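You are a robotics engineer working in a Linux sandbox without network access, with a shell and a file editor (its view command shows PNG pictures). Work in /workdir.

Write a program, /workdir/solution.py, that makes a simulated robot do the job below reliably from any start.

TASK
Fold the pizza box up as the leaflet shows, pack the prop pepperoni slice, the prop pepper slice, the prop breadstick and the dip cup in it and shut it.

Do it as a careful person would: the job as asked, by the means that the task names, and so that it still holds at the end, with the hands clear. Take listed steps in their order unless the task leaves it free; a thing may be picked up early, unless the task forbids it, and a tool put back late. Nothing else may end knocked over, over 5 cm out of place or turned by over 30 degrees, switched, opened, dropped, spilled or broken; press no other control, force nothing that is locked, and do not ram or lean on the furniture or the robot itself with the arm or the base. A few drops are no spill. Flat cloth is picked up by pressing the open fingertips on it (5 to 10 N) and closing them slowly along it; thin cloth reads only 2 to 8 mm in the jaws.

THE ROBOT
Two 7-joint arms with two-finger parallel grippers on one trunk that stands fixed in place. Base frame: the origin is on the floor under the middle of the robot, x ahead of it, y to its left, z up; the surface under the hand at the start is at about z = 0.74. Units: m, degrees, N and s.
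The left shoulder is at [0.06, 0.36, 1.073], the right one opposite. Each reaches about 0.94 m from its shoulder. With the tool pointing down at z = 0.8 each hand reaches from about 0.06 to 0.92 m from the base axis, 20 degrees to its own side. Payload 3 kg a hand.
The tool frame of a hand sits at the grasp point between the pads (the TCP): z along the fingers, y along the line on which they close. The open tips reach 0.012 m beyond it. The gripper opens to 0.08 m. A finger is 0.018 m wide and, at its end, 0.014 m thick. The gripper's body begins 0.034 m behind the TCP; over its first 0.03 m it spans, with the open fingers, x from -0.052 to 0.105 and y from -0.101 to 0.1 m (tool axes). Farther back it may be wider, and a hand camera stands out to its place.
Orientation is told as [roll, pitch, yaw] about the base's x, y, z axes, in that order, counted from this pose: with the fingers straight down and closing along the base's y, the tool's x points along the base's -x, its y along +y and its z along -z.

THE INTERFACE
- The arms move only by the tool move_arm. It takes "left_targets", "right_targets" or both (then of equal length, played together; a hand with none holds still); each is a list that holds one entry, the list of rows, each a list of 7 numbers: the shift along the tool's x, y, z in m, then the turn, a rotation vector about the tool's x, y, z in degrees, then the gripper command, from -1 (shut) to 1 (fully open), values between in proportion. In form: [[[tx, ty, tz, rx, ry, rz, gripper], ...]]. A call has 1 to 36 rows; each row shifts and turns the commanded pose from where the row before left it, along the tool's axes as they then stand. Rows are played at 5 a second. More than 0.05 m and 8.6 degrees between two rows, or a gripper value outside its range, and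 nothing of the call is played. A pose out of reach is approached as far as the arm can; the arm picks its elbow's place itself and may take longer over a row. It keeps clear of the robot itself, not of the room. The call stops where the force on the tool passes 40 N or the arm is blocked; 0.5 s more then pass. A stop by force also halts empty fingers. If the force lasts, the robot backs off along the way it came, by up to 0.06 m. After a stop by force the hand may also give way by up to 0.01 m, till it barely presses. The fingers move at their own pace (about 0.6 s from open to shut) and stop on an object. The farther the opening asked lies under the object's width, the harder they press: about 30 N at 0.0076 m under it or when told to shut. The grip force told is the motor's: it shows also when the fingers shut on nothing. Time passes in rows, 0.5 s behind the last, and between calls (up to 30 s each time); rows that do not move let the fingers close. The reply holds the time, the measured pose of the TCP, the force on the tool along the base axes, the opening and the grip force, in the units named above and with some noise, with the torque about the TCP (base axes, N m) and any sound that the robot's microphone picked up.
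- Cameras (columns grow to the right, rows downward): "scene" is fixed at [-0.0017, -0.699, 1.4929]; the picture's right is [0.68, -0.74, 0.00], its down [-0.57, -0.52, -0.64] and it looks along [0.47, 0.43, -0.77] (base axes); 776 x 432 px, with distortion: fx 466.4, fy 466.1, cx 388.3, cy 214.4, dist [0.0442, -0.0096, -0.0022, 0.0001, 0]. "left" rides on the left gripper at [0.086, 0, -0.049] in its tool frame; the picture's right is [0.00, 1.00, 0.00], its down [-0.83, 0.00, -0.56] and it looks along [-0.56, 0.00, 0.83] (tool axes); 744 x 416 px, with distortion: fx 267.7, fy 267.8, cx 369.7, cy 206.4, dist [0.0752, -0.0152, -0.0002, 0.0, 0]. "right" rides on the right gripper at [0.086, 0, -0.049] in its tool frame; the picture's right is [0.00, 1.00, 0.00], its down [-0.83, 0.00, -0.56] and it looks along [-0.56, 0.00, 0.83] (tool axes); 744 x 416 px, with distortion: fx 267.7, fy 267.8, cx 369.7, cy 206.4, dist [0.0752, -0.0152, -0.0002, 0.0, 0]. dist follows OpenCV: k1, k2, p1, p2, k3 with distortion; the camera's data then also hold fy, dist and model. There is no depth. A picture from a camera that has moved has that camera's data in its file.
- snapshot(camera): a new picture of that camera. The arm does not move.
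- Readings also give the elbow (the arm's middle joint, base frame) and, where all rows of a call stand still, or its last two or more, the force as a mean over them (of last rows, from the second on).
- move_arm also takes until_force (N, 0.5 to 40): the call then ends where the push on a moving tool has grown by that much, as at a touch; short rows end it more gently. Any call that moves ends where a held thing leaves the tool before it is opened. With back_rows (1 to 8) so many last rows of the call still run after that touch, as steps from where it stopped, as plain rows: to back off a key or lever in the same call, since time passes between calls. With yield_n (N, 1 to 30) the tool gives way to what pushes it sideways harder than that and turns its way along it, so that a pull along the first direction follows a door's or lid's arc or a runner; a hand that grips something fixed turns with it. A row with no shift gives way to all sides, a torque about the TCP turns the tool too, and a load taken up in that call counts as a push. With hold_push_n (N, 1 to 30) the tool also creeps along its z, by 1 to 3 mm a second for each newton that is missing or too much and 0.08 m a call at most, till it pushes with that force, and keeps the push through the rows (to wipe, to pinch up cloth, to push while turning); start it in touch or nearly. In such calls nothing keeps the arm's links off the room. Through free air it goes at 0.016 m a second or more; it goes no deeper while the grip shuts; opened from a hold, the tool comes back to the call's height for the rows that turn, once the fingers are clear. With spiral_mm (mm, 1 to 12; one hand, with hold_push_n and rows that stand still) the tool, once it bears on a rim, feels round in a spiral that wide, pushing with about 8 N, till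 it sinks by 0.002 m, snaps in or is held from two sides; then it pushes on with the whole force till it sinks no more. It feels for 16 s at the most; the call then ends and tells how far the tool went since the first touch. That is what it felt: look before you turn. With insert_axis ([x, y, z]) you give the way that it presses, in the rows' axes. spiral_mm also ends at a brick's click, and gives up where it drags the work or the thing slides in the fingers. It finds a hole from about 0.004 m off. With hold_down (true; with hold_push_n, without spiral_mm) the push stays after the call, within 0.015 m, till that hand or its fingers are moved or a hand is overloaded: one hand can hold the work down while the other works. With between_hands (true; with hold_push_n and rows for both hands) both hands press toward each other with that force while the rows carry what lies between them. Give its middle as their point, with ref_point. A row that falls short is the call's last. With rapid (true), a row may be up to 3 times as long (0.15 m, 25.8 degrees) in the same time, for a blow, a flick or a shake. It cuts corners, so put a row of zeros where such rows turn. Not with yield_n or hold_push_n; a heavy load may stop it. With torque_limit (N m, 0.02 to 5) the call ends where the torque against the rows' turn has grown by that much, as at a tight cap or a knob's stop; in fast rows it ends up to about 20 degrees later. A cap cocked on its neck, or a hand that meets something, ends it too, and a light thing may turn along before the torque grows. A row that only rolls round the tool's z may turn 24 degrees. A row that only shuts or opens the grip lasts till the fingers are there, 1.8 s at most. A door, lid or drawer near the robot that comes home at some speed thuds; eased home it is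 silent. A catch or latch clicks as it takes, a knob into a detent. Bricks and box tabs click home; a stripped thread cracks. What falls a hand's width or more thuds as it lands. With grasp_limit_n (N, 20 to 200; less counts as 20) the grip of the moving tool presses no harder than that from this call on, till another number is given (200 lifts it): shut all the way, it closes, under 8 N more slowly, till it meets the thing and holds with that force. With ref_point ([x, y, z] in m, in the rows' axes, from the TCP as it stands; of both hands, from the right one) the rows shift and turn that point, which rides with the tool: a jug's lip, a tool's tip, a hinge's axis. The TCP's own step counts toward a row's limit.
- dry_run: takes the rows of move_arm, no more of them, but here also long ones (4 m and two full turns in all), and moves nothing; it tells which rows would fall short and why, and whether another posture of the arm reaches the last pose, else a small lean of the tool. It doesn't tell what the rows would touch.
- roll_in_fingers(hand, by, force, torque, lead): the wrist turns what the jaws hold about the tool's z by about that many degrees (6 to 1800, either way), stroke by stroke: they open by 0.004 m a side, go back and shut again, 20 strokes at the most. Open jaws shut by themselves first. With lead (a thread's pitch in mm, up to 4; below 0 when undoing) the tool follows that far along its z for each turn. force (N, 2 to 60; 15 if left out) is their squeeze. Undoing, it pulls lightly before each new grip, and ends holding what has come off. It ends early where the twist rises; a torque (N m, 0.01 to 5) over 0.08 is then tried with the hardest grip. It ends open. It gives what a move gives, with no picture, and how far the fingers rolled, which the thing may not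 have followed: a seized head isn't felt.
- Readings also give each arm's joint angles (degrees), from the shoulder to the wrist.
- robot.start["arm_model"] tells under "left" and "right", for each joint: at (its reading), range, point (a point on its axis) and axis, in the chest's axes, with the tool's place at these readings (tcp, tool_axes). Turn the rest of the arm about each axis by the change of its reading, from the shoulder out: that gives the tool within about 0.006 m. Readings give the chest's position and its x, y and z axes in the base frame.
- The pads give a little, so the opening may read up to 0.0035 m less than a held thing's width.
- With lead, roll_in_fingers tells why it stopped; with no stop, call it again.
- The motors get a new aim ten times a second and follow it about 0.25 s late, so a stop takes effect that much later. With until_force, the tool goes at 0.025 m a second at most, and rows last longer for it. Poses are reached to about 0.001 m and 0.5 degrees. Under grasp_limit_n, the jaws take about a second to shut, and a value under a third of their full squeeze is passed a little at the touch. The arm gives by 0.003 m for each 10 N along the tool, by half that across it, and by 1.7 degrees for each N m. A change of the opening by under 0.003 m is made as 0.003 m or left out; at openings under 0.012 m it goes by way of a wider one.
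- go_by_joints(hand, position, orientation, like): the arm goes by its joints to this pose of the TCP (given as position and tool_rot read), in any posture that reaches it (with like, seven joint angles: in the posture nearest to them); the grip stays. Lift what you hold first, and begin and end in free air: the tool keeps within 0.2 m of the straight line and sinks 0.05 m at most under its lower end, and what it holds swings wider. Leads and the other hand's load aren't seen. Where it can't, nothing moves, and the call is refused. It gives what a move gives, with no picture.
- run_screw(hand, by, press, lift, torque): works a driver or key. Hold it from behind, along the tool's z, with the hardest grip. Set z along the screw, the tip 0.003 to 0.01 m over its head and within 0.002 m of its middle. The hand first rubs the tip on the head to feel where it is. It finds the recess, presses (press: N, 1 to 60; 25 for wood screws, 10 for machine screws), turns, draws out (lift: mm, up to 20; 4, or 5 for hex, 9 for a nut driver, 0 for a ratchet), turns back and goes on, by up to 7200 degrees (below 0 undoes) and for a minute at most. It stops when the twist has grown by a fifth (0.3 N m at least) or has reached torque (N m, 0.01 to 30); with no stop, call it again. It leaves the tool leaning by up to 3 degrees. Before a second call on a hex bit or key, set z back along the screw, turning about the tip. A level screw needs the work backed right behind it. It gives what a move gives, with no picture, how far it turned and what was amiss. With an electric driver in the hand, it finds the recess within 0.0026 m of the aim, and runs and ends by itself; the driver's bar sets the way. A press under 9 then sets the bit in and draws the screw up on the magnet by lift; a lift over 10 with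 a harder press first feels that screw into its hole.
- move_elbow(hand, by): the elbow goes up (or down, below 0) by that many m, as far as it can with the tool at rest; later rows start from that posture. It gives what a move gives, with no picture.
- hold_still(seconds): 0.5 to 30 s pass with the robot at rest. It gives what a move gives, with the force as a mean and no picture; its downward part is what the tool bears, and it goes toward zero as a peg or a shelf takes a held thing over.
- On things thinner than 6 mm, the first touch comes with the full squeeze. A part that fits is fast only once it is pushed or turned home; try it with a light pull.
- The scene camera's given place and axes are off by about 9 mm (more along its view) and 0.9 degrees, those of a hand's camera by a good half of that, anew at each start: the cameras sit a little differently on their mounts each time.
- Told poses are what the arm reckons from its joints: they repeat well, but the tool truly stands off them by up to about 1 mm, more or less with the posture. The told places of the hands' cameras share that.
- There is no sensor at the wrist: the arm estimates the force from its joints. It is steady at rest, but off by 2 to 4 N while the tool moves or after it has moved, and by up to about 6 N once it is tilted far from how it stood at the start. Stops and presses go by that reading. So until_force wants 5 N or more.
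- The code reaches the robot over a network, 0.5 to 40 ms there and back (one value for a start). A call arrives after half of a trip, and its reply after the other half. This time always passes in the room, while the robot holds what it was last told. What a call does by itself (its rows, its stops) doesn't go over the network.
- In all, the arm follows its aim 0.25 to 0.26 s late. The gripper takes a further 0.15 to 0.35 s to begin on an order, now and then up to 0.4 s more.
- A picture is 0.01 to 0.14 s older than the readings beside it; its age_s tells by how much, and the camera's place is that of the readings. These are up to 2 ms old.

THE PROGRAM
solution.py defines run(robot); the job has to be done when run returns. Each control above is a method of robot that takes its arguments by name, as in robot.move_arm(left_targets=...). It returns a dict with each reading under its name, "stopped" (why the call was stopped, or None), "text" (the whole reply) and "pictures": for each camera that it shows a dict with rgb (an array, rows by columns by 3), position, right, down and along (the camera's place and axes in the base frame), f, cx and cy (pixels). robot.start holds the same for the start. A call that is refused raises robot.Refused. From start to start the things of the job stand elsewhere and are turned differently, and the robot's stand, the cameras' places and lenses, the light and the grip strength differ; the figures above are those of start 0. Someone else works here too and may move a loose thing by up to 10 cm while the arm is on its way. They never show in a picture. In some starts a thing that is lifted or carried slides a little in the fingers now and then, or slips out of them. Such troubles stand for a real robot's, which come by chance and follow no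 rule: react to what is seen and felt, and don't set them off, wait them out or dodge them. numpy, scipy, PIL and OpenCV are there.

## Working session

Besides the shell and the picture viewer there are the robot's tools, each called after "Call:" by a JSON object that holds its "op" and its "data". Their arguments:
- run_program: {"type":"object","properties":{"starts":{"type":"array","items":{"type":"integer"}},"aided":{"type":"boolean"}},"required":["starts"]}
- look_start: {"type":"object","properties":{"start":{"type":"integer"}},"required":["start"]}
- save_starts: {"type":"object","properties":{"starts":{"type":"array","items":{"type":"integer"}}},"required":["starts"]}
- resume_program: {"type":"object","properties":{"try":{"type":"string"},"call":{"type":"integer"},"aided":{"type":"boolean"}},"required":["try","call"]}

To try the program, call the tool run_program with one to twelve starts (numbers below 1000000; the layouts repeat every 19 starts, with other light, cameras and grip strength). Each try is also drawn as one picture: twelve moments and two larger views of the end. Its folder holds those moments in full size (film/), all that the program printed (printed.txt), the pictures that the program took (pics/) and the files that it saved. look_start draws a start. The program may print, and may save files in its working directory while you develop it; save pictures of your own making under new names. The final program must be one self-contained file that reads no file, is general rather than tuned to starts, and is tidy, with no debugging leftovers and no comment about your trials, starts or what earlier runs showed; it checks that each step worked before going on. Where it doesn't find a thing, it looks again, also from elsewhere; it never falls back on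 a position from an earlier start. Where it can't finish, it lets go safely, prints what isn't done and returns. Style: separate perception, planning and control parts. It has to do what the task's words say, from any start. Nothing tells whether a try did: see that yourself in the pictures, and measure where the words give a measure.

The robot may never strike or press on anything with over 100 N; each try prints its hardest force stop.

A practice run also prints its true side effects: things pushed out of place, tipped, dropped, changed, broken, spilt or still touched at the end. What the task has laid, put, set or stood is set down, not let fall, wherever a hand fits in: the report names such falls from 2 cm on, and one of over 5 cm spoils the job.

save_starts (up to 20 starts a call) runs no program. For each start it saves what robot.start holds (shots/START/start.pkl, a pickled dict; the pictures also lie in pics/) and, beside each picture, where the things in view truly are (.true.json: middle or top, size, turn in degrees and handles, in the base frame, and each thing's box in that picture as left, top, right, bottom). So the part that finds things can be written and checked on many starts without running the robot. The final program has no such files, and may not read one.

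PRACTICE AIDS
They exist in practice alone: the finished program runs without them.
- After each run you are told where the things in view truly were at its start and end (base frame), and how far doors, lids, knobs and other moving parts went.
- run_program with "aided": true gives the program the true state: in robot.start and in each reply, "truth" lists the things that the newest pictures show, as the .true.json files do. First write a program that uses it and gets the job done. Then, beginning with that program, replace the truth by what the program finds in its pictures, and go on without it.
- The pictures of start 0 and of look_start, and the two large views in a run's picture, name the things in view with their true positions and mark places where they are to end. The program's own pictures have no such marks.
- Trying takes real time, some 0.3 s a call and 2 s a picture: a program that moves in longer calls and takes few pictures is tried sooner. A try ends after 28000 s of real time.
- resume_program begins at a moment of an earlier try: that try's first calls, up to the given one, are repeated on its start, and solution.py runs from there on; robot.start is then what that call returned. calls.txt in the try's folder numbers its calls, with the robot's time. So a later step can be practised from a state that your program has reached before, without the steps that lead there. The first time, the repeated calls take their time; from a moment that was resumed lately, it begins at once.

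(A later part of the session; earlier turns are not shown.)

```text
truly, parts that move: pizza box right side turns from 90 (shut) to 0 (open) degrees: 0 at the start, 0 to 142.8 on the way, 89.5 at the end; pizza box right front ear turns from 90 (shut) to 0 (open) degrees: -0 at the start, -18.4 to 150.3 on the way, 89.6 at the end; pizza box front wall turns from 90 (shut) to 0 (open) degrees: -0 at the start, -0 to 91.3 on the way, 89.5 at the end; pizza box wall top turns from 90 (shut) to 0 (open) degrees: -0 at the start, -0 to 97.6 on the way, 83.8 at the end; pizza box right back ear turns from 90 (shut) to 0 (open) degrees: 0 at the start, -18.3 to 149.8 on the way, 89.6 at the end; pizza box inner wall turns from 90 (shut) to 0 (open) degrees: 0 at the start, 0 to 110 on the way, 95.4 at the end; pizza box back wall turns from 90 (shut) to 0 (open) degrees: -0 at the start, -0.8 to 90.5 on the way, 89.2 at the end; pizza box left side turns from 90 (shut) to 0 (open) degrees: 0 at the start, 0 to 140 on the way, 89.5 at the end
bring the box to its place: stopped in row 35 (right hand): the force on the tool passed its limit at 40 N (the readings are from after the stop); the commanded pose is now the measured one
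bring the box to its place: a pose was out of reach
ALL DONE
clicks 2 cpu 26 real 1356s

start 6: the program ran to its end; ended at 1459 s after 1556 calls; force stops 3, the hardest at 47 N; side effects: none; picture: runs/080_start6/film.png
truly, at the start (base frame, m): pizza box middle [0.645, -0.218, 0.741], turned 179.0 degrees; prop pepperoni slice middle [0.489, 0.01, 0.751], turned -38.0 degrees; pizza box inside top [0.645, -0.22, 0.743], turned 179.0 degrees; prop pepper slice middle [0.884, 0.08, 0.751], turned -9.0 degrees; prop breadstick middle [0.602, 0.091, 0.751], turned 55.0 degrees; dip cup middle [0.72, 0.073, 0.753], turned -36.0 degrees; pizza box right back ear middle [0.526, -0.338, 0.741], turned to 0.0 degrees (shut 90.0, open 0.0); pizza box right side middle [0.528, -0.216, 0.741], turned to 0.0 degrees (shut 90.0, open 0.0); pizza box back wall middle [0.643, -0.34, 0.741], turned to -0.0 degrees (shut 90.0, open 0.0); pizza box right lid wing middle [0.534, -0.459, 0.741], turned to 0.0 degrees (shut 90.0, open 0.0); pizza box lid middle [0.641, -0.457, 0.741], turned to 0.0 degrees (shut 90.0, open 0.0); pizza box right front ear middle [0.53, -0.094, 0.741], turned to -0.0 degrees (shut 90.0, open 0.0); pizza box left back ear middle [0.76, -0.342, 0.741], turned to 0.0 degrees (shut 90.0, open 0.0); pizza box front wall middle [0.647, -0.096, 0.741], turned to -0.0 degrees (shut 90.0, open 0.0); pizza box left side middle [0.762, -0.22, 0.741], turned to 0.0 degrees (shut 90.0, open 0.0); pizza box left lid wing middle [0.748, -0.463, 0.741], turned to 0.0 degrees (shut 90.0, open 0.0)
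truly, at the end (base frame, m): pizza box wall top middle [0.489, 0.185, 0.793], turned to 83.6 degrees (shut 90.0, open 0.0); pizza box right front ear middle [0.427, 0.183, 0.767], turned to 89.6 degrees (shut 90.0, open 0.0); pizza box front wall middle [0.489, 0.188, 0.767], turned to 89.5 degrees (shut 90.0, open 0.0); pizza box inner wall middle [0.489, 0.181, 0.768], turned to 95.5 degrees (shut 90.0, open 0.0); pizza box lid flap middle [0.489, 0.177, 0.765], turned to 87.1 degrees (shut 90.0, open 0.0); pizza box lid middle [0.491, 0.085, 0.789], turned to 93.0 degrees (shut 90.0, open 0.0); pizza box right lid wing middle [0.405, 0.086, 0.769], turned to 93.5 degrees (shut 90.0, open 0.0); pizza box right side middle [0.399, 0.089, 0.767], turned to 89.6 degrees (shut 90.0, open 0.0); pizza box left side middle [0.583, 0.093, 0.767], turned to 89.5 degrees (shut 90.0, open 0.0); pizza box right back ear middle [0.43, -0.003, 0.767], turned to 89.5 degrees (shut 90.0, open 0.0); pizza box back wall middle [0.493, -0.006, 0.767], turned to 89.0 degrees (shut 90.0, open 0.0)
truly, parts that move: pizza box right back ear turns from 90 (shut) to 0 (open) degrees: 0 at the start, -17.7 to 149.1 on the way, 89.5 at the end; pizza box right side turns from 90 (shut) to 0 (open) degrees: 0 at the start, 0 to 142.5 on the way, 89.6 at the end; pizza box back wall turns from 90 (shut) to 0 (open) degrees: -0 at the start, -0.8 to 90.5 on the way, 89 at the end; pizza box right lid wing turns from 90 (shut) to 0 (open) degrees: 0 at the start, 0 to 157 on the way, 93.5 at the end; pizza box lid turns from 90 (shut) to 0 (open) degrees: 0 at the start, -1.6 to 93 on the way, 93 at the end; pizza box right front ear turns from 90 (shut) to 0 (open) degrees: -0 at the start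, -17.8 to 149.4 on the way, 89.6 at the end; pizza box left back ear turns from 90 (shut) to 0 (open) degrees: 0 at the start, -10.9 to 148.6 on the way, 89.5 at the end; pizza box front wall turns from 90 (shut) to 0 (open) degrees: -0 at the start, -0 to 91.3 on the way, 89.5 at the end
lock the front wall: stopped in row 2 (left hand): the force on the tool passed its limit at 40 N (the readings are from after the stop); the commanded pose is now the measured one
lock the front wall: stopped in row 2 (left hand): the force on the tool passed its limit at 46 N (the readings are from after the stop); the commanded pose is now the measured one
lock the front wall: stopped in row 2 (left hand): the force on the tool passed its limit at 47 N (the readings are from after the stop); the commanded pose is now the measured one
pack the pepper slice: the pepper slice does not stay where it is seen
pack the pepper slice: stopped in row 4 (left hand): the held thing left the tool; the commanded pose is now the measured one
pack the dip cup: the prop is not where it was seen
ALL DONE
clicks 2 cpu 45 real 2046s

start 7: the program ran to its end; ended at 830 s after 819 calls; force stops 0; side effects: none; picture: runs/080_start7/film.png
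truly, at the start (base frame, m): pizza box middle [0.631, -0.15, 0.741], turned -178.0 degrees; prop pepperoni slice middle [0.604, 0.209, 0.751], turned -155.0 degrees; pizza box inside top [0.631, -0.151, 0.743], turned -178.0 degrees; prop pepper slice middle [0.715, 0.135, 0.751], turned -155.0 degrees; prop breadstick middle [0.464, 0.268, 0.751], turned 82.0 degrees; dip cup middle [0.711, 0.286, 0.753], turned -162.0 degrees; pizza box right side middle [0.514, -0.154, 0.741], turned to 0.0 degrees (shut 90.0, open 0.0); pizza box right back ear middle [0.518, -0.275, 0.741], turned to 0.0 degrees (shut 90.0, open 0.0); pizza box right front ear middle [0.51, -0.031, 0.741], turned to -0.0 degrees (shut 90.0, open 0.0); pizza box back wall middle [0.635, -0.272, 0.741], turned to -0.0 degrees (shut 90.0, open 0.0); pizza box front wall middle [0.627, -0.028, 0.741], turned to -0.0 degrees (shut 90.0, open 0.0); pizza box wall top middle [0.626, 0.001, 0.741], turned to -0.0 degrees (shut 90.0, open 0.0); pizza box inner wall middle [0.625, 0.03, 0.741], turned to 0.0 degrees (shut 90.0, open 0.0); pizza box right lid wing middle [0.532, -0.396, 0.741], turned to 0.0 degrees (shut 90.0, open 0.0); pizza box left side middle [0.748, -0.146, 0.741], turned to 0.0 degrees (shut 90.0, open 0.0); pizza box lid middle [0.639, -0.389, 0.741], turned to 0.0 degrees (shut 90.0, open 0.0)
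truly, at the end (base frame, m): pizza box wall top middle [0.481, 0.188, 0.793], turned to 85.6 degrees (shut 90.0, open 0.0); pizza box right front ear middle [0.419, 0.185, 0.767], turned to 89.6 degrees (shut 90.0, open 0.0); pizza box front wall middle [0.481, 0.191, 0.767], turned to 89.5 degrees (shut 90.0, open 0.0); pizza box inner wall middle [0.482, 0.184, 0.768], turned to 93.6 degrees (shut 90.0, open 0.0); pizza box lid flap middle [0.482, 0.181, 0.765], turned to 88.1 degrees (shut 90.0, open 0.0); pizza box lid middle [0.487, 0.09, 0.789], turned to 92.1 degrees (shut 90.0, open 0.0); pizza box right lid wing middle [0.401, 0.088, 0.769], turned to 94.1 degrees (shut 90.0, open 0.0); pizza box right side middle [0.395, 0.09, 0.767], turned to 89.6 degrees (shut 90.0, open 0.0); pizza box left lid wing middle [0.572, 0.097, 0.769], turned to 95.6 degrees (shut 90.0, open 0.0); pizza box left side middle [0.578, 0.1, 0.767], turned to 89.5 degrees (shut 90.0, open 0.0); pizza box right back ear middle [0.429, -0.002, 0.767], turned to 89.8 degrees (shut 90.0, open 0.0); pizza box back wall middle [0.492, -0.002, 0.767], turned to 90.0 degrees (shut 90.0, open 0.0)
truly, parts that move: pizza box right side turns from 90 (shut) to 0 (open) degrees: 0 at the start, 0 to 142.2 on the way, 89.6 at the end; pizza box right back ear turns from 90 (shut) to 0 (open) degrees: 0 at the start, -16.9 to 150.7 on the way, 89.8 at the end; pizza box right front ear turns from 90 (shut) to 0 (open) degrees: -0 at the start, -16.9 to 147.5 on the way, 89.6 at the end; pizza box back wall turns from 90 (shut) to 0 (open) degrees: -0 at the start, -0.7 to 90.5 on the way, 90 at the end; pizza box front wall turns from 90 (shut) to 0 (open) degrees: -0 at the start, -0 to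 91.3 on the way, 89.5 at the end; pizza box wall top turns from 90 (shut) to 0 (open) degrees: -0 at the start, -0 to 97.7 on the way, 85.6 at the end; pizza box inner wall turns from 90 (shut) to 0 (open) degrees: 0 at the start, 0 to 102 on the way, 93.6 at the end; pizza box right lid wing turns from 90 (shut) to 0 (open) degrees: 0 at the start, 0 to 158.6 on the way, 94.1 at the end
ALL DONE
clicks 2 cpu 23 real 1186s

start 8: the program ran to its end; ended at 174 s after 200 calls; force stops 1, the hardest at 40 N; side effects: none; picture: runs/080_start8/film.png
truly, at the start (base frame, m): pizza box middle [0.645, -0.125, 0.741], turned -146.0 degrees; prop pepperoni slice middle [0.64, 0.156, 0.751], turned -128.0 degrees; pizza box inside top [0.646, -0.127, 0.743], turned -146.0 degrees; prop pepper slice middle [0.849, 0.175, 0.751], turned -16.0 degrees; prop breadstick middle [0.827, 0.062, 0.751], turned -27.0 degrees; dip cup middle [0.76, 0.222, 0.753], turned -15.0 degrees; pizza box inner wall middle [0.546, 0.024, 0.741], turned to 0.0 degrees (shut 90.0, open 0.0); pizza box right side middle [0.548, -0.19, 0.741], turned to 0.0 degrees (shut 90.0, open 0.0); pizza box wall top middle [0.561, 0.001, 0.741], turned to 0.0 degrees (shut 90.0, open 0.0); pizza box right back ear middle [0.616, -0.291, 0.741], turned to 0.0 degrees (shut 90.0, open 0.0); pizza box right front ear middle [0.48, -0.088, 0.741], turned to -0.0 degrees (shut 90.0, open 0.0); pizza box front wall middle [0.577, -0.023, 0.741], turned to -0.0 degrees (shut 90.0, open 0.0); pizza box left front ear middle [0.675, 0.042, 0.741], turned to -0.0 degrees (shut 90.0, open 0.0); pizza box back wall middle [0.713, -0.227, 0.741], turned to -0.0 degrees (shut 90.0,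 open 0.0); pizza box left side middle [0.743, -0.06, 0.741], turned to 0.0 degrees (shut 90.0, open 0.0); pizza box right lid wing middle [0.691, -0.386, 0.741], turned to 0.0 degrees (shut 90.0, open 0.0)
truly, at the end (base frame, m): pizza box middle [0.451, -0.116, 0.742], turned -173.0 degrees; prop pepperoni slice middle [0.674, 0.158, 0.751], turned -174.0 degrees; pizza box inside top [0.451, -0.118, 0.743], turned -173.0 degrees; prop pepper slice middle [0.849, 0.175, 0.751], turned -16.0 degrees; prop breadstick middle [0.827, 0.062, 0.751], turned -27.0 degrees; dip cup middle [0.76, 0.222, 0.753], turned -15.0 degrees; pizza box right lid wing middle [0.376, -0.37, 0.742], turned to 0.0 degrees (shut 90.0, open 0.0); pizza box lid middle [0.481, -0.353, 0.742], turned to 0.0 degrees (shut 90.0, open 0.0); pizza box inner wall middle [0.428, 0.062, 0.742], turned to -0.0 degrees (shut 90.0, open 0.0); pizza box wall top middle [0.431, 0.034, 0.742], turned to -0.0 degrees (shut 90.0, open 0.0); pizza box lid flap middle [0.496, -0.465, 0.742], turned to -0.0 degrees (shut 90.0, open 0.0); pizza box right back ear middle [0.35, -0.252, 0.742], turned to 0.0 degrees (shut 90.0, open 0.0); pizza box right front ear middle [0.319, -0.009, 0.742], turned to 0.0 degrees (shut 90.0, open 0.0); pizza box front wall middle [0.435, 0.005, 0.742], turned to 0.0 degrees (shut 90.0, open 0.0); pizza box back wall middle [0.466, -0.237, 0.742], turned to -0.0 degrees (shut 90.0, open 0.0); pizza box left lid wing middle [0.588, -0.343, 0.741], turned to -0.0 degrees (shut 90.0, open 0.0)
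truly, parts that move: pizza box inner wall turns from 90 (shut) to 0 (open) degrees: 0 at the start, 0 to 0 on the way, -0 at the end; pizza box right side turns from 90 (shut) to 0 (open) degrees: 0 at the start, 0 to 0 on the way, 0 at the end; pizza box wall top turns from 90 (shut) to 0 (open) degrees: 0 at the start, 0 to 0 on the way, -0 at the end; pizza box right back ear turns from 90 (shut) to 0 (open) degrees: 0 at the start, 0 to 0 on the way, 0 at the end; pizza box right front ear turns from 90 (shut) to 0 (open) degrees: -0 at the start, -0 to -0 on the way, 0 at the end; pizza box front wall turns from 90 (shut) to 0 (open) degrees: -0 at the start, -0 to -0 on the way, 0 at the end; pizza box left front ear turns from 90 (shut) to 0 (open) degrees: -0 at the start, -0 to -0 on the way, 0 at the end; pizza box back wall turns from 90 (shut) to 0 (open) degrees: -0 at the start, -0 to -0 on the way, -0 at the end
bring the box to its place: stopped in row 3 (left hand): the force on the tool passed its limit at 40 N (the readings are from after the stop); the commanded pose is now the measured one
STOPPED lay the blank out : the blank cannot be pushed to where both hands reach it
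clicks 0 cpu 8 real 226s

start 9: the program ran to its end; ended at 668 s after 717 calls; force stops 5, the hardest at 47 N; side effects: none; picture: runs/080_start9/film.png
truly, at the start (base frame, m): pizza box middle [0.561, -0.149, 0.741], turned -148.0 degrees; prop pepperoni slice middle [0.809, 0.056, 0.751], turned -153.0 degrees; pizza box inside top [0.562, -0.15, 0.743], turned -148.0 degrees; prop pepper slice middle [0.699, 0.054, 0.751], turned -107.0 degrees; prop breadstick middle [0.699, 0.206, 0.751], turned -41.0 degrees; dip cup middle [0.584, 0.103, 0.753], turned -127.0 degrees; pizza box right side middle [0.462, -0.211, 0.741], turned to 0.0 degrees (shut 90.0, open 0.0); pizza box right back ear middle [0.527, -0.314, 0.741], turned to 0.0 degrees (shut 90.0, open 0.0); pizza box back wall middle [0.626, -0.253, 0.741], turned to -0.0 degrees (shut 90.0, open 0.0); pizza box right front ear middle [0.397, -0.107, 0.741], turned to -0.0 degrees (shut 90.0, open 0.0); pizza box right lid wing middle [0.599, -0.411, 0.741], turned to 0.0 degrees (shut 90.0, open 0.0); pizza box front wall middle [0.496, -0.045, 0.741], turned to -0.0 degrees (shut 90.0, open 0.0); pizza box lid middle [0.688, -0.352, 0.741], turned to 0.0 degrees (shut 90.0, open 0.0); pizza box wall top middle [0.481, -0.021, 0.741], turned to -0.0 degrees (shut 90.0, open 0.0); pizza box left side middle [0.66, -0.087, 0.741], turned to 0.0 degrees (shut 90.0, open 0.0); pizza box left back ear middle [0.725, -0.19, 0.741], turned to 0.0 degrees (shut 90.0, open 0.0)
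truly, at the end (base frame, m): pizza box middle [0.512, -0.123, 0.741], turned 180.0 degrees; prop pepperoni slice middle [0.809, 0.056, 0.751], turned -153.0 degrees; pizza box inside top [0.512, -0.124, 0.743], turned 180.0 degrees; prop pepper slice middle [0.807, 0.273, 0.751], turned 177.0 degrees; prop breadstick middle [0.699, 0.206, 0.751], turned -41.0 degrees; dip cup middle [0.582, 0.273, 0.753], turned 143.0 degrees; pizza box right lid wing middle [0.405, -0.365, 0.742], turned to 0.4 degrees (shut 90.0, open 0.0); pizza box wall top middle [0.512, 0.005, 0.785], turned to 50.1 degrees (shut 90.0, open 0.0); pizza box inner wall middle [0.512, -0.019, 0.797], turned to 57.4 degrees (shut 90.0, open 0.0); pizza box lid middle [0.512, -0.362, 0.741], turned to 0.0 degrees (shut 90.0, open 0.0); pizza box right back ear middle [0.446, -0.216, 0.77], turned to 89.2 degrees (shut 90.0, open 0.0); pizza box right front ear middle [0.447, -0.029, 0.77], turned to 88.5 degrees (shut 90.0, open 0.0); pizza box lid flap middle [0.512, -0.474, 0.742], turned to 0.0 degrees (shut 90.0, open 0.0); pizza box front wall middle [0.512, -0.01, 0.762], turned to 51.7 degrees (shut 90.0, open 0.0); pizza box back wall middle [0.512, -0.245, 0.741], turned to -0.0 degrees (shut 90.0, open 0.0); pizza box left back ear middle [0.578, -0.217, 0.77], turned to 87.3 degrees (shut 90.0, open 0.0)
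truly, parts that move: pizza box right side turns from 90 (shut) to 0 (open) degrees: 0 at the start, 0 to 141.3 on the way, 84.2 at the end; pizza box right back ear turns from 90 (shut) to 0 (open) degrees: 0 at the start, -13.9 to 151 on the way, 89.2 at the end; pizza box back wall turns from 90 (shut) to 0 (open) degrees: -0 at the start, -0.7 to 11.6 on the way, -0 at the end; pizza box right front ear turns from 90 (shut) to 0 (open) degrees: -0 at the start, -13.9 to 149.1 on the way, 88.5 at the end; pizza box right lid wing turns from 90 (shut) to 0 (open) degrees: 0 at the start, 0 to 0.4 on the way, 0.4 at the end; pizza box front wall turns from 90 (shut) to 0 (open) degrees: -0 at the start, -0 to 91.3 on the way, 51.7 at the end; pizza box lid turns from 90 (shut) to 0 (open) degrees: 0 at the start, -0.1 to 0.1 on the way, 0 at the end; pizza box wall top turns from 90 (shut) to 0 (open) degrees: -0 at the start, -0 to 98.3 on the way, 50.1 at the end
fold the near wall: stopped in row 5 (left hand): the force on the tool passed its limit at 40 N (the readings are from after the stop); the commanded pose is now the measured one
lock the front wall: stopped in row 2 (left hand): the force on the tool passed its limit at 40 N (the readings are from after the stop); the commanded pose is now the measured one
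lock the front wall: stopped in row 2 (left hand): the force on the tool passed its limit at 47 N (the readings are from after the stop); the commanded pose is now the measured one
lock the front wall: stopped in row 2 (left hand): the force on the tool passed its limit at 40 N (the readings are from after the stop); the commanded pose is now the measured one
lock the front wall: stopped in row 2 (left hand): the force on the tool passed its limit at 46 N (the readings are from after the stop); the commanded pose is now the measured one
STOPPED fold the front wall : could not lock the front wall
clicks 0 cpu 23 real 1031s

start 10: the program ran to its end; ended at 844 s after 852 calls; force stops 0; side effects: none; picture: runs/080_start10/film.png
truly, at the start (base frame, m): pizza box middle [0.468, -0.335, 0.741], turned -178.0 degrees; prop pepperoni slice middle [0.595, 0.032, 0.751], turned 152.0 degrees; pizza box inside top [0.468, -0.336, 0.743], turned -178.0 degrees; prop pepper slice middle [0.461, 0.044, 0.751], turned -16.0 degrees; prop breadstick middle [0.653, 0.13, 0.751], turned -54.0 degrees; dip cup middle [0.717, 0.036, 0.753], turned -40.0 degrees; pizza box front wall middle [0.463, -0.212, 0.741], turned to -0.0 degrees (shut 90.0, open 0.0); pizza box wall top middle [0.462, -0.184, 0.741], turned to -0.0 degrees (shut 90.0, open 0.0); pizza box inner wall middle [0.461, -0.155, 0.741], turned to 0.0 degrees (shut 90.0, open 0.0); pizza box left front ear middle [0.58, -0.208, 0.741], turned to -0.0 degrees (shut 90.0, open 0.0); pizza box left side middle [0.585, -0.331, 0.741], turned to 0.0 degrees (shut 90.0, open 0.0); pizza box right front ear middle [0.347, -0.216, 0.741], turned to -0.0 degrees (shut 90.0, open 0.0);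 pizza box right side middle [0.351, -0.339, 0.741], turned to 0.0 degrees (shut 90.0, open 0.0); pizza box back wall middle [0.472, -0.457, 0.741], turned to -0.0 degrees (shut 90.0, open 0.0); pizza box left back ear middle [0.589, -0.452, 0.741], turned to 0.0 degrees (shut 90.0, open 0.0); pizza box right back ear middle [0.355, -0.46, 0.741], turned to 0.0 degrees (shut 90.0, open 0.0)
truly, at the end (base frame, m): pizza box middle [0.451, 0.092, 0.741], turned -180.0 degrees; prop pepperoni slice middle [0.418, 0.051, 0.754], turned -179.0 degrees; pizza box inside top [0.451, 0.091, 0.743], turned -180.0 degrees; prop pepper slice middle [0.462, 0.287, 0.751], turned 0.0 degrees; prop breadstick middle [0.681, 0.206, 0.751], turned -9.0 degrees; dip cup middle [0.717, 0.036, 0.753], turned -40.0 degrees; pizza box lid flap middle [0.453, -0.144, 0.933], turned to 78.1 degrees (shut 90.0, open 0.0); pizza box wall top middle [0.45, 0.186, 0.793], turned to 84.5 degrees (shut 90.0, open 0.0); pizza box front wall middle [0.45, 0.189, 0.767], turned to 89.5 degrees (shut 90.0, open 0.0); pizza box inner wall middle [0.45, 0.182, 0.768], turned to 94.7 degrees (shut 90.0, open 0.0); pizza box left side middle [0.543, 0.093, 0.767], turned to 89.0 degrees (shut 90.0, open 0.0); pizza box left lid wing middle [0.538, -0.086, 0.861], turned to 93.5 degrees (shut 90.0, open 0.0); pizza box lid middle [0.452, -0.1, 0.846], turned to 11.0 degrees (shut 90.0, open 0.0); pizza box right side middle [0.359, 0.092, 0.767], turned to 89.9 degrees (shut 90.0, open 0.0); pizza box right lid wing middle [0.367, -0.088, 0.861], turned to 95.2 degrees (shut 90.0, open 0.0); leaflet middle [0.808, -0.284, 0.873], turned -94.0 degrees
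truly, parts that move: pizza box front wall turns from 90 (shut) to 0 (open) degrees: -0 at the start, -0.2 to 91.3 on the way, 89.5 at the end; pizza box wall top turns from 90 (shut) to 0 (open) degrees: -0 at the start, -0.1 to 98 on the way, 84.5 at the end; pizza box inner wall turns from 90 (shut) to 0 (open) degrees: 0 at the start, 0 to 108.9 on the way, 94.7 at the end; pizza box left front ear turns from 90 (shut) to 0 (open) degrees: -0 at the start, -10.4 to 151.3 on the way, 89.6 at the end; pizza box left side turns from 90 (shut) to 0 (open) degrees: 0 at the start, 0 to 139.6 on the way, 89 at the end; pizza box right front ear turns from 90 (shut) to 0 (open) degrees: -0 at the start, -18 to 150.2 on the way, 89.6 at the end; pizza box right side turns from 90 (shut) to 0 (open) degrees: 0 at the start, 0 to 142.6 on the way, 89.9 at the end; pizza box back wall turns from 90 (shut) to 0 (open) degrees: -0 at the start, -0.8 to 40.3 on the way, 40.2 at the end
STOPPED pack the props : the pepper slice is nowhere to be seen
clicks 2 cpu 23 real 1192s

start 11: the program ran to its end; ended at 896 s after 866 calls; force stops 0; side effects: none; picture: runs/080_start11/film.png
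truly, at the start (base frame, m): pizza box middle [0.685, -0.244, 0.741], turned 178.0 degrees; prop pepperoni slice middle [0.575, 0.172, 0.751], turned 49.0 degrees; pizza box inside top [0.684, -0.246, 0.743], turned 178.0 degrees; prop pepper slice middle [0.8, 0.257, 0.751], turned 114.0 degrees; prop breadstick middle [0.674, 0.01, 0.751], turned -90.0 degrees; dip cup middle [0.775, 0.165, 0.753], turned -28.0 degrees; pizza box right side middle [0.567, -0.24, 0.741], turned to 0.0 degrees (shut 90.0, open 0.0); pizza box right back ear middle [0.563, -0.362, 0.741], turned to 0.0 degrees (shut 90.0, open 0.0); pizza box right front ear middle [0.572, -0.118, 0.741], turned to -0.0 degrees (shut 90.0, open 0.0); pizza box back wall middle [0.68, -0.366, 0.741], turned to -0.0 degrees (shut 90.0, open 0.0); pizza box front wall middle [0.689, -0.122, 0.741], turned to -0.0 degrees (shut 90.0, open 0.0); pizza box wall top middle [0.69, -0.093, 0.741], turned to -0.0 degrees (shut 90.0, open 0.0); pizza box left side middle [0.802, -0.248, 0.741], turned to 0.0 degrees (shut 90.0, open 0.0); pizza box inner wall middle [0.691, -0.064, 0.741], turned to 0.0 degrees (shut 90.0, open 0.0); pizza box left back ear middle [0.797, -0.37, 0.741], turned to 0.0 degrees (shut 90.0, open 0.0); pizza box left front ear middle [0.806, -0.126, 0.741], turned to -0.0 degrees (shut 90.0, open 0.0)
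truly, at the end (base frame, m): pizza box inside top [0.492, 0.089, 0.743], turned -179.0 degrees; pizza box wall top middle [0.489, 0.185, 0.793], turned to 85.5 degrees (shut 90.0, open 0.0); pizza box right front ear middle [0.427, 0.183, 0.767], turned to 89.6 degrees (shut 90.0, open 0.0); pizza box front wall middle [0.489, 0.188, 0.767], turned to 89.5 degrees (shut 90.0, open 0.0); pizza box inner wall middle [0.489, 0.181, 0.768], turned to 93.7 degrees (shut 90.0, open 0.0); pizza box lid flap middle [0.489, 0.177, 0.765], turned to 87.9 degrees (shut 90.0, open 0.0); pizza box lid middle [0.492, 0.086, 0.789], turned to 92.2 degrees (shut 90.0, open 0.0); pizza box right lid wing middle [0.407, 0.086, 0.769], turned to 95.5 degrees (shut 90.0, open 0.0); pizza box right side middle [0.4, 0.089, 0.767], turned to 89.6 degrees (shut 90.0, open 0.0); pizza box left lid wing middle [0.577, 0.091, 0.769], turned to 93.8 degrees (shut 90.0, open 0.0); pizza box left side middle [0.583, 0.093, 0.767], turned to 89.4 degrees (shut 90.0, open 0.0); pizza box right back ear middle [0.431, -0.004, 0.767], turned to 90.0 degrees (shut 90.0, open 0.0); pizza box back wall middle [0.494, -0.006, 0.767], turned to 89.8 degrees (shut 90.0, open 0.0)
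truly, parts that move: pizza box right side turns from 90 (shut) to 0 (open) degrees: 0 at the start, 0 to 142.6 on the way, 89.6 at the end; pizza box right back ear turns from 90 (shut) to 0 (open) degrees: 0 at the start, -17.8 to 151.3 on the way, 90 at the end; pizza box right front ear turns from 90 (shut) to 0 (open) degrees: -0 at the start, -17.8 to 151 on the way, 89.6 at the end; pizza box back wall turns from 90 (shut) to 0 (open) degrees: -0 at the start, -0.7 to 90.5 on the way, 89.8 at the end; pizza box front wall turns from 90 (shut) to 0 (open) degrees: -0 at the start, -0 to 91.3 on the way, 89.5 at the end; pizza box wall top turns from 90 (shut) to 0 (open) degrees: -0 at the start, -0 to 98.3 on the way, 85.5 at the end; pizza box left side turns from 90 (shut) to 0 (open) degrees: 0 at the start, -0.1 to 140.3 on the way, 89.4 at the end; pizza box inner wall turns from 90 (shut) to 0 (open) degrees: 0 at the start, 0 to 109 on the way, 93.7 at the end
pack the pepperoni slice: stopped in row 4 (left hand): the held thing left the tool; the commanded pose is now the measured one
ALL DONE
clicks 2 cpu 24 real 1248s

start 12: the program ran to its end; ended at 997 s after 997 calls; force stops 1, the hardest at 40 N; side effects: none; picture: runs/080_start12/film.png
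truly, at the start (base frame, m): pizza box middle [0.569, -0.284, 0.741], turned 141.0 degrees; prop pepperoni slice middle [0.519, 0.084, 0.751], turned 74.0 degrees; pizza box inside top [0.568, -0.286, 0.743], turned 141.0 degrees; prop pepper slice middle [0.689, -0.009, 0.751], turned -73.0 degrees; prop breadstick middle [0.794, 0.099, 0.751], turned -15.0 degrees; dip cup middle [0.591, 0.23, 0.753], turned -57.0 degrees; pizza box right side middle [0.477, -0.211, 0.741], turned to 0.0 degrees (shut 90.0, open 0.0); pizza box right back ear middle [0.401, -0.306, 0.741], turned to 0.0 degrees (shut 90.0, open 0.0); pizza box back wall middle [0.492, -0.38, 0.741], turned to -0.0 degrees (shut 90.0, open 0.0); pizza box right front ear middle [0.554, -0.116, 0.741], turned to -0.0 degrees (shut 90.0, open 0.0); pizza box front wall middle [0.645, -0.189, 0.741], turned to -0.0 degrees (shut 90.0, open 0.0); pizza box right lid wing middle [0.333, -0.406, 0.741], turned to 0.0 degrees (shut 90.0, open 0.0); pizza box wall top middle [0.663, -0.167, 0.741], turned to -0.0 degrees (shut 90.0, open 0.0); pizza box left side middle [0.66, -0.358, 0.741], turned to 0.0 degrees (shut 90.0, open 0.0); pizza box lid middle [0.419, -0.471, 0.741], turned to 0.0 degrees (shut 90.0, open 0.0); pizza box left back ear middle [0.583, -0.453, 0.741], turned to 0.0 degrees (shut 90.0, open 0.0)
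truly, at the end (base frame, m): pizza box middle [0.492, 0.089, 0.741], turned -179.0 degrees; pizza box wall top middle [0.49, 0.183, 0.793], turned to 84.4 degrees (shut 90.0, open 0.0); pizza box right front ear middle [0.428, 0.181, 0.767], turned to 89.6 degrees (shut 90.0, open 0.0); pizza box front wall middle [0.49, 0.186, 0.767], turned to 89.5 degrees (shut 90.0, open 0.0); pizza box inner wall middle [0.49, 0.179, 0.768], turned to 94.7 degrees (shut 90.0, open 0.0); pizza box lid flap middle [0.49, 0.175, 0.765], turned to 86.2 degrees (shut 90.0, open 0.0); pizza box lid middle [0.492, 0.083, 0.789], turned to 93.7 degrees (shut 90.0, open 0.0); pizza box right side middle [0.401, 0.087, 0.767], turned to 89.6 degrees (shut 90.0, open 0.0); pizza box right lid wing middle [0.407, 0.083, 0.769], turned to 93.4 degrees (shut 90.0, open 0.0); pizza box left lid wing middle [0.578, 0.087, 0.769], turned to 92.8 degrees (shut 90.0, open 0.0); pizza box left side middle [0.584, 0.091, 0.767], turned to 89.5 degrees (shut 90.0, open 0.0); pizza box right back ear middle [0.431, -0.006, 0.767], turned to 89.5 degrees (shut 90.0, open 0.0); pizza box back wall middle [0.494, -0.008, 0.767], turned to 88.3 degrees (shut 90.0, open 0.0)
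truly, parts that move: pizza box right side turns from 90 (shut) to 0 (open) degrees: 0 at the start, 0 to 142.6 on the way, 89.6 at the end; pizza box right back ear turns from 90 (shut) to 0 (open) degrees: 0 at the start, -17.9 to 148.7 on the way, 89.5 at the end; pizza box back wall turns from 90 (shut) to 0 (open) degrees: -0 at the start, -0.8 to 90.5 on the way, 88.3 at the end; pizza box right front ear turns from 90 (shut) to 0 (open) degrees: -0 at the start, -17.9 to 149.7 on the way, 89.6 at the end; pizza box front wall turns from 90 (shut) to 0 (open) degrees: -0 at the start, -0 to 91.3 on the way, 89.5 at the end; pizza box right lid wing turns from 90 (shut) to 0 (open) degrees: 0 at the start, -0.1 to 156.9 on the way, 93.4 at the end; pizza box wall top turns from 90 (shut) to 0 (open) degrees: -0 at the start, -0 to 98.1 on the way, 84.4 at the end; pizza box left side turns from 90 (shut) to 0 (open) degrees: 0 at the start, 0 to 140.2 on the way, 89.5 at the end
bring the box to its place: a pose was out of reach
bring the box to its place: stopped in row 8 (right hand): the force on the tool passed its limit at 40 N (the readings are from after the stop); the commanded pose is now the measured one
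bring the box to its place: a pose was out of reach
ALL DONE
clicks 2 cpu 26 real 1417s

start 13: the program ran to its end; ended at 895 s after 891 calls; force stops 0; side effects: none; picture: runs/080_start13/film.png
truly, at the start (base frame, m): pizza box middle [0.43, -0.162, 0.741], turned -170.0 degrees; prop pepperoni slice middle [0.478, 0.301, 0.751], turned 151.0 degrees; pizza box inside top [0.431, -0.164, 0.743], turned -170.0 degrees; prop pepper slice middle [0.555, 0.113, 0.751], turned 15.0 degrees; prop breadstick middle [0.75, 0.205, 0.751], turned 164.0 degrees; dip cup middle [0.747, 0.051, 0.753], turned -28.0 degrees; pizza box back wall middle [0.451, -0.282, 0.741], turned to -0.0 degrees (shut 90.0, open 0.0); pizza box left back ear middle [0.566, -0.263, 0.741], turned to 0.0 degrees (shut 90.0, open 0.0); pizza box left side middle [0.546, -0.142, 0.741], turned to 0.0 degrees (shut 90.0, open 0.0); pizza box inner wall middle [0.401, 0.015, 0.741], turned to 0.0 degrees (shut 90.0, open 0.0); pizza box right back ear middle [0.335, -0.301, 0.741], turned to 0.0 degrees (shut 90.0, open 0.0); pizza box lid middle [0.47, -0.398, 0.741], turned to 0.0 degrees (shut 90.0, open 0.0); pizza box right side middle [0.315, -0.181, 0.741], turned to 0.0 degrees (shut 90.0, open 0.0); pizza box left lid wing middle [0.576, -0.384, 0.741], turned to 0.0 degrees (shut 90.0, open 0.0); pizza box wall top middle [0.405, -0.013, 0.741], turned to -0.0 degrees (shut 90.0, open 0.0); pizza box left front ear middle [0.526, -0.022, 0.741], turned to -0.0 degrees (shut 90.0, open 0.0)
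truly, at the end (base frame, m): pizza box wall top middle [0.447, 0.185, 0.793], turned to 85.9 degrees (shut 90.0, open 0.0); pizza box right front ear middle [0.384, 0.184, 0.767], turned to 89.6 degrees (shut 90.0, open 0.0); pizza box front wall middle [0.447, 0.189, 0.767], turned to 89.5 degrees (shut 90.0, open 0.0); pizza box inner wall middle [0.447, 0.182, 0.768], turned to 93.3 degrees (shut 90.0, open 0.0); pizza box lid flap middle [0.447, 0.177, 0.765], turned to 86.8 degrees (shut 90.0, open 0.0); pizza box lid middle [0.448, 0.086, 0.789], turned to 93.2 degrees (shut 90.0, open 0.0); pizza box right side middle [0.357, 0.09, 0.767], turned to 89.7 degrees (shut 90.0, open 0.0); pizza box right lid wing middle [0.363, 0.087, 0.769], turned to 94.9 degrees (shut 90.0, open 0.0); pizza box left side middle [0.54, 0.093, 0.767], turned to 89.5 degrees (shut 90.0, open 0.0); pizza box right back ear middle [0.387, -0.003, 0.767], turned to 89.5 degrees (shut 90.0, open 0.0); pizza box back wall middle [0.45, -0.005, 0.767], turned to 88.9 degrees (shut 90.0, open 0.0)
truly, parts that move: pizza box back wall turns from 90 (shut) to 0 (open) degrees: -0 at the start, -0.8 to 90.5 on the way, 88.9 at the end; pizza box left back ear turns from 90 (shut) to 0 (open) degrees: 0 at the start, -11.8 to 151 on the way, 89.5 at the end; pizza box left side turns from 90 (shut) to 0 (open) degrees: 0 at the start, 0 to 140.3 on the way, 89.5 at the end; pizza box inner wall turns from 90 (shut) to 0 (open) degrees: 0 at the start, 0 to 108.2 on the way, 93.3 at the end; pizza box right back ear turns from 90 (shut) to 0 (open) degrees: 0 at the start, -17.1 to 149.1 on the way, 89.5 at the end; pizza box lid turns from 90 (shut) to 0 (open) degrees: 0 at the start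, -1.7 to 93.2 on the way, 93.2 at the end; pizza box right side turns from 90 (shut) to 0 (open) degrees: 0 at the start, 0 to 142.3 on the way, 89.7 at the end; pizza box left lid wing turns from 90 (shut) to 0 (open) degrees: 0 at the start, 0 to 158.8 on the way, 94.6 at the end
clear the props away: stopped in row 9 (left hand): the held thing left the tool; the commanded pose is now the measured one
ALL DONE
clicks 2 cpu 25 real 1254s

start 14: the program ran to its end; ended at 704 s after 758 calls; force stops 5, the hardest at 49 N; side effects: none; picture: runs/080_start14/film.png
truly, at the start (base frame, m): pizza box middle [0.553, -0.274, 0.741], turned -169.0 degrees; prop pepperoni slice middle [0.317, 0.085, 0.751], turned 62.0 degrees; pizza box inside top [0.553, -0.276, 0.743], turned -169.0 degrees; prop pepper slice middle [0.488, 0.118, 0.751], turned -142.0 degrees; prop breadstick middle [0.586, -0.015, 0.751], turned 108.0 degrees; dip cup middle [0.635, 0.218, 0.753], turned 138.0 degrees; pizza box front wall middle [0.528, -0.154, 0.741], turned to -0.0 degrees (shut 90.0, open 0.0); pizza box right side middle [0.438, -0.297, 0.741], turned to 0.0 degrees (shut 90.0, open 0.0); pizza box left side middle [0.668, -0.25, 0.741], turned to 0.0 degrees (shut 90.0, open 0.0); pizza box wall top middle [0.523, -0.126, 0.741], turned to -0.0 degrees (shut 90.0, open 0.0); pizza box back wall middle [0.577, -0.394, 0.741], turned to -0.0 degrees (shut 90.0, open 0.0); pizza box right front ear middle [0.414, -0.177, 0.741], turned to -0.0 degrees (shut 90.0, open 0.0); pizza box left front ear middle [0.643, -0.13, 0.741], turned to -0.0 degrees (shut 90.0, open 0.0); pizza box inner wall middle [0.517, -0.098, 0.741], turned to 0.0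 degrees (shut 90.0, open 0.0); pizza box right back ear middle [0.462, -0.416, 0.741], turned to 0.0 degrees (shut 90.0, open 0.0); pizza box left back ear middle [0.692, -0.37, 0.741], turned to 0.0 degrees (shut 90.0, open 0.0)
truly, at the end (base frame, m): pizza box middle [0.459, -0.073, 0.742], turned 179.0 degrees; prop pepperoni slice middle [0.234, 0.086, 0.751], turned 2.0 degrees; pizza box inside top [0.459, -0.075, 0.743], turned 179.0 degrees; prop pepper slice middle [0.49, 0.286, 0.751], turned -172.0 degrees; prop breadstick middle [0.694, 0.01, 0.751], turned 167.0 degrees; dip cup middle [0.635, 0.218, 0.753], turned 138.0 degrees; pizza box right lid wing middle [0.349, -0.315, 0.742], turned to 0.2 degrees (shut 90.0, open 0.0); pizza box wall top middle [0.46, 0.054, 0.785], turned to 54.7 degrees (shut 90.0, open 0.0); pizza box inner wall middle [0.46, 0.029, 0.798], turned to 51.2 degrees (shut 90.0, open 0.0); pizza box lid middle [0.456, -0.313, 0.741], turned to 0.0 degrees (shut 90.0, open 0.0); pizza box right back ear middle [0.392, -0.166, 0.77], turned to 89.2 degrees (shut 90.0, open 0.0); pizza box right front ear middle [0.395, 0.021, 0.77], turned to 88.9 degrees (shut 90.0, open 0.0); pizza box lid flap middle [0.455, -0.425, 0.742], turned to 0.1 degrees (shut 90.0, open 0.0); pizza box front wall middle [0.46, 0.039, 0.762], turned to 51.8 degrees (shut 90.0, open 0.0); pizza box back wall middle [0.458, -0.196, 0.741], turned to -0.0 degrees (shut 90.0, open 0.0); pizza box left back ear middle [0.524, -0.169, 0.77], turned to 86.9 degrees (shut 90.0, open 0.0)
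truly, parts that move: pizza box front wall turns from 90 (shut) to 0 (open) degrees: -0 at the start, -0 to 91.2 on the way, 51.8 at the end; pizza box right side turns from 90 (shut) to 0 (open) degrees: 0 at the start, 0 to 141.7 on the way, 84.4 at the end; pizza box left side turns from 90 (shut) to 0 (open) degrees: 0 at the start, 0 to 140.5 on the way, 83.7 at the end; pizza box wall top turns from 90 (shut) to 0 (open) degrees: -0 at the start, -0 to 98.1 on the way, 54.7 at the end; pizza box back wall turns from 90 (shut) to 0 (open) degrees: -0 at the start, -0.8 to 12 on the way, -0 at the end; pizza box right front ear turns from 90 (shut) to 0 (open) degrees: -0 at the start, -14.7 to 149.6 on the way, 88.9 at the end; pizza box left front ear turns from 90 (shut) to 0 (open) degrees: -0 at the start, -12.2 to 147.9 on the way, 87.5 at the end; pizza box inner wall turns from 90 (shut) to 0 (open) degrees: 0 at the start, 0 to 110 on the way, 51.2 at the end
clear the props away: the prop is not where it was seen
fold the near wall: stopped in row 5 (left hand): the force on the tool passed its limit at 40 N (the readings are from after the stop); the commanded pose is now the measured one
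lock the front wall: stopped in row 2 (left hand): the force on the tool passed its limit at 40 N (the readings are from after the stop); the commanded pose is now the measured one
lock the front wall: stopped in row 2 (left hand): the force on the tool passed its limit at 49 N (the readings are from after the stop); the commanded pose is now the measured one
lock the front wall: stopped in row 3 (left hand): the force on the tool passed its limit at 40 N (the readings are from after the stop); the commanded pose is now the measured one
lock the front wall: stopped in row 2 (left hand): the force on the tool passed its limit at 46 N (the readings are from after the stop); the commanded pose is now the measured one
STOPPED fold the front wall : could not lock the front wall
clicks 0 cpu 23 real 1033s
```

```bash
cd /workdir; for s in 0 9 14 6; do echo "== $s"; grep -v "park\|filled" runs/080_start$s/looks.txt | sed 's/J\[.*//' | cut -c1-150 | grep -B2 -A1 -m1 "roll_front\|knead"; done; echo; for s in 4 5 7 10 11 12 13; do grep "BE=" runs/080_start$s/looks.txt | head -1 | cut -c1-110; done
```

```text
== 0
   SETBACK 805 click_front:1398 t=739 l [483.4  21.2  66. ] F[1.6 1.3 5.7] w28.0 r [ 388.  -125.6   35.1] F[-0.3 -2.3  0. ] w2.4 
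#826 t753  q0.85 [481.4 -70.   -1.5] err[0.  2.4 0. ] Top=70/32 In=108/72
   SETBACK 856 roll_front:1379 t=783 l [486.5   9.5  63.9] F[0.5 2.1 4.3] w30.4 r [ 387.8 -125.8   34.4] F[-1.6 -3.3  0.2] w2.8 
#877 t798  q0.83 [481.7 -81.7  -2. ] err[ 0.1  2.2 -0. ] Top=69/32 In=107/72
== 9
   SETBACK 513 click_front:1398 t=496 l [508.9 -13.2  66.6] F[-0.4 -0.4  1.2] w27.8 r [ 420.4 -164.8   33.8] F[ 1.8  2.2 -0.6] w2.9 
#534 t511  q0.85 [ 509.3 -105.     1.4] err[-2.   2.1 -0.1] Fr=54/52 Top=66/56 In=108/47
   SETBACK 564 roll_front:1379 t=541 l [509.3 -23.5  64.2] F[-0.1  1.   3.4] w30.6 r [ 420.9 -165.7   35. ] F[ 1.4 -1.8  0.7] w2.9 
#585 t556  q0.86 [ 510.8 -112.1    0.5] err[-1.6  2.1 -0.1] In=108/47
== 14
   SETBACK 561 click_front:1398 t=536 l [458.3  36.2  64.3] F[1.7 2.6 3.4] w28.1 r [ 368.2 -116.3   33.7] F[-0.1 -2.6  2. ] w2.4 
#582 t552  q0.84 [459.5 -57.8  -0.3] err[-0.6  0.4 -0.3] Fr=50/48 Top=66/56 In=108/60
   SETBACK 612 roll_front:1379 t=581 l [464.1  25.   66.2] F[2.5 0.6 2.4] w33.8 r [ 367.1 -116.    34.5] F[-0.6 -0.8 -0.8] w2.4 
#633 t597  q0.86 [459.1 -61.1  -1.2] err[-0.2  0.2 -0.3] In=108/49
== 6
   SETBACK 519 click_front:1398 t=504 l [497.9 -15.4  65.9] F[0.2 0.1 2.4] w28.1 r [ 409.3 -167.1   33. ] F[-0.2 -0.6  1. ] w2.5 
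#540 t521  q0.82 [ 501.1 -108.9   -0.1] err[ 0.2 -0.2 -0.2] Fr=49/48 Top=67/55 In=107/61
   SETBACK 570 roll_front:1379 t=551 l [506.6 -27.4  67.2] F[-1.5  3.   6.6] w30.2 r [ 409.2 -168.5   34.5] F[ 1.7 -2.5 -0.9] w2.5 
#591 t566  q0.82 [ 501.4 -113.9   -1.1] err[ 0.2 -0.3 -0.2] In=106/45

#373 t382  q0.92 [ 501.7 -112.8    2. ] err[-0.7  1.2  0.2] NBE=89/90 FBE=89/90
#497 t485  q0.93 [465.7 -81.4   0.6] err[-0.7  0.  -0.2] NBE=88/89 FBE=86/88
#344 t350  q0.93 [ 502.7 -103.4    3.3] err[-0.1  1.7  0.2] NBE=88/90 FBE=88/89
#425 t427  q0.83 [431.3 -25.1   2.4] err[ 1.1 -0.5  0. ] NBE=89/87 FBE=87/89
#367 t387  q0.82 [ 502.2 -106.2    3.6] err[-1.5  0.6 -0. ] NBE=89/90 FBE=86/88
#540 t529  q0.88 [ 503.1 -100.     0.2] err[-0.3 -1.   0. ] NBE=87/88 FBE=87/88
#417 t405  q0.89 [428.  -20.9   0.9] err[1.1 0.8 0.2] NBE=87/88 FBE=88/90
```

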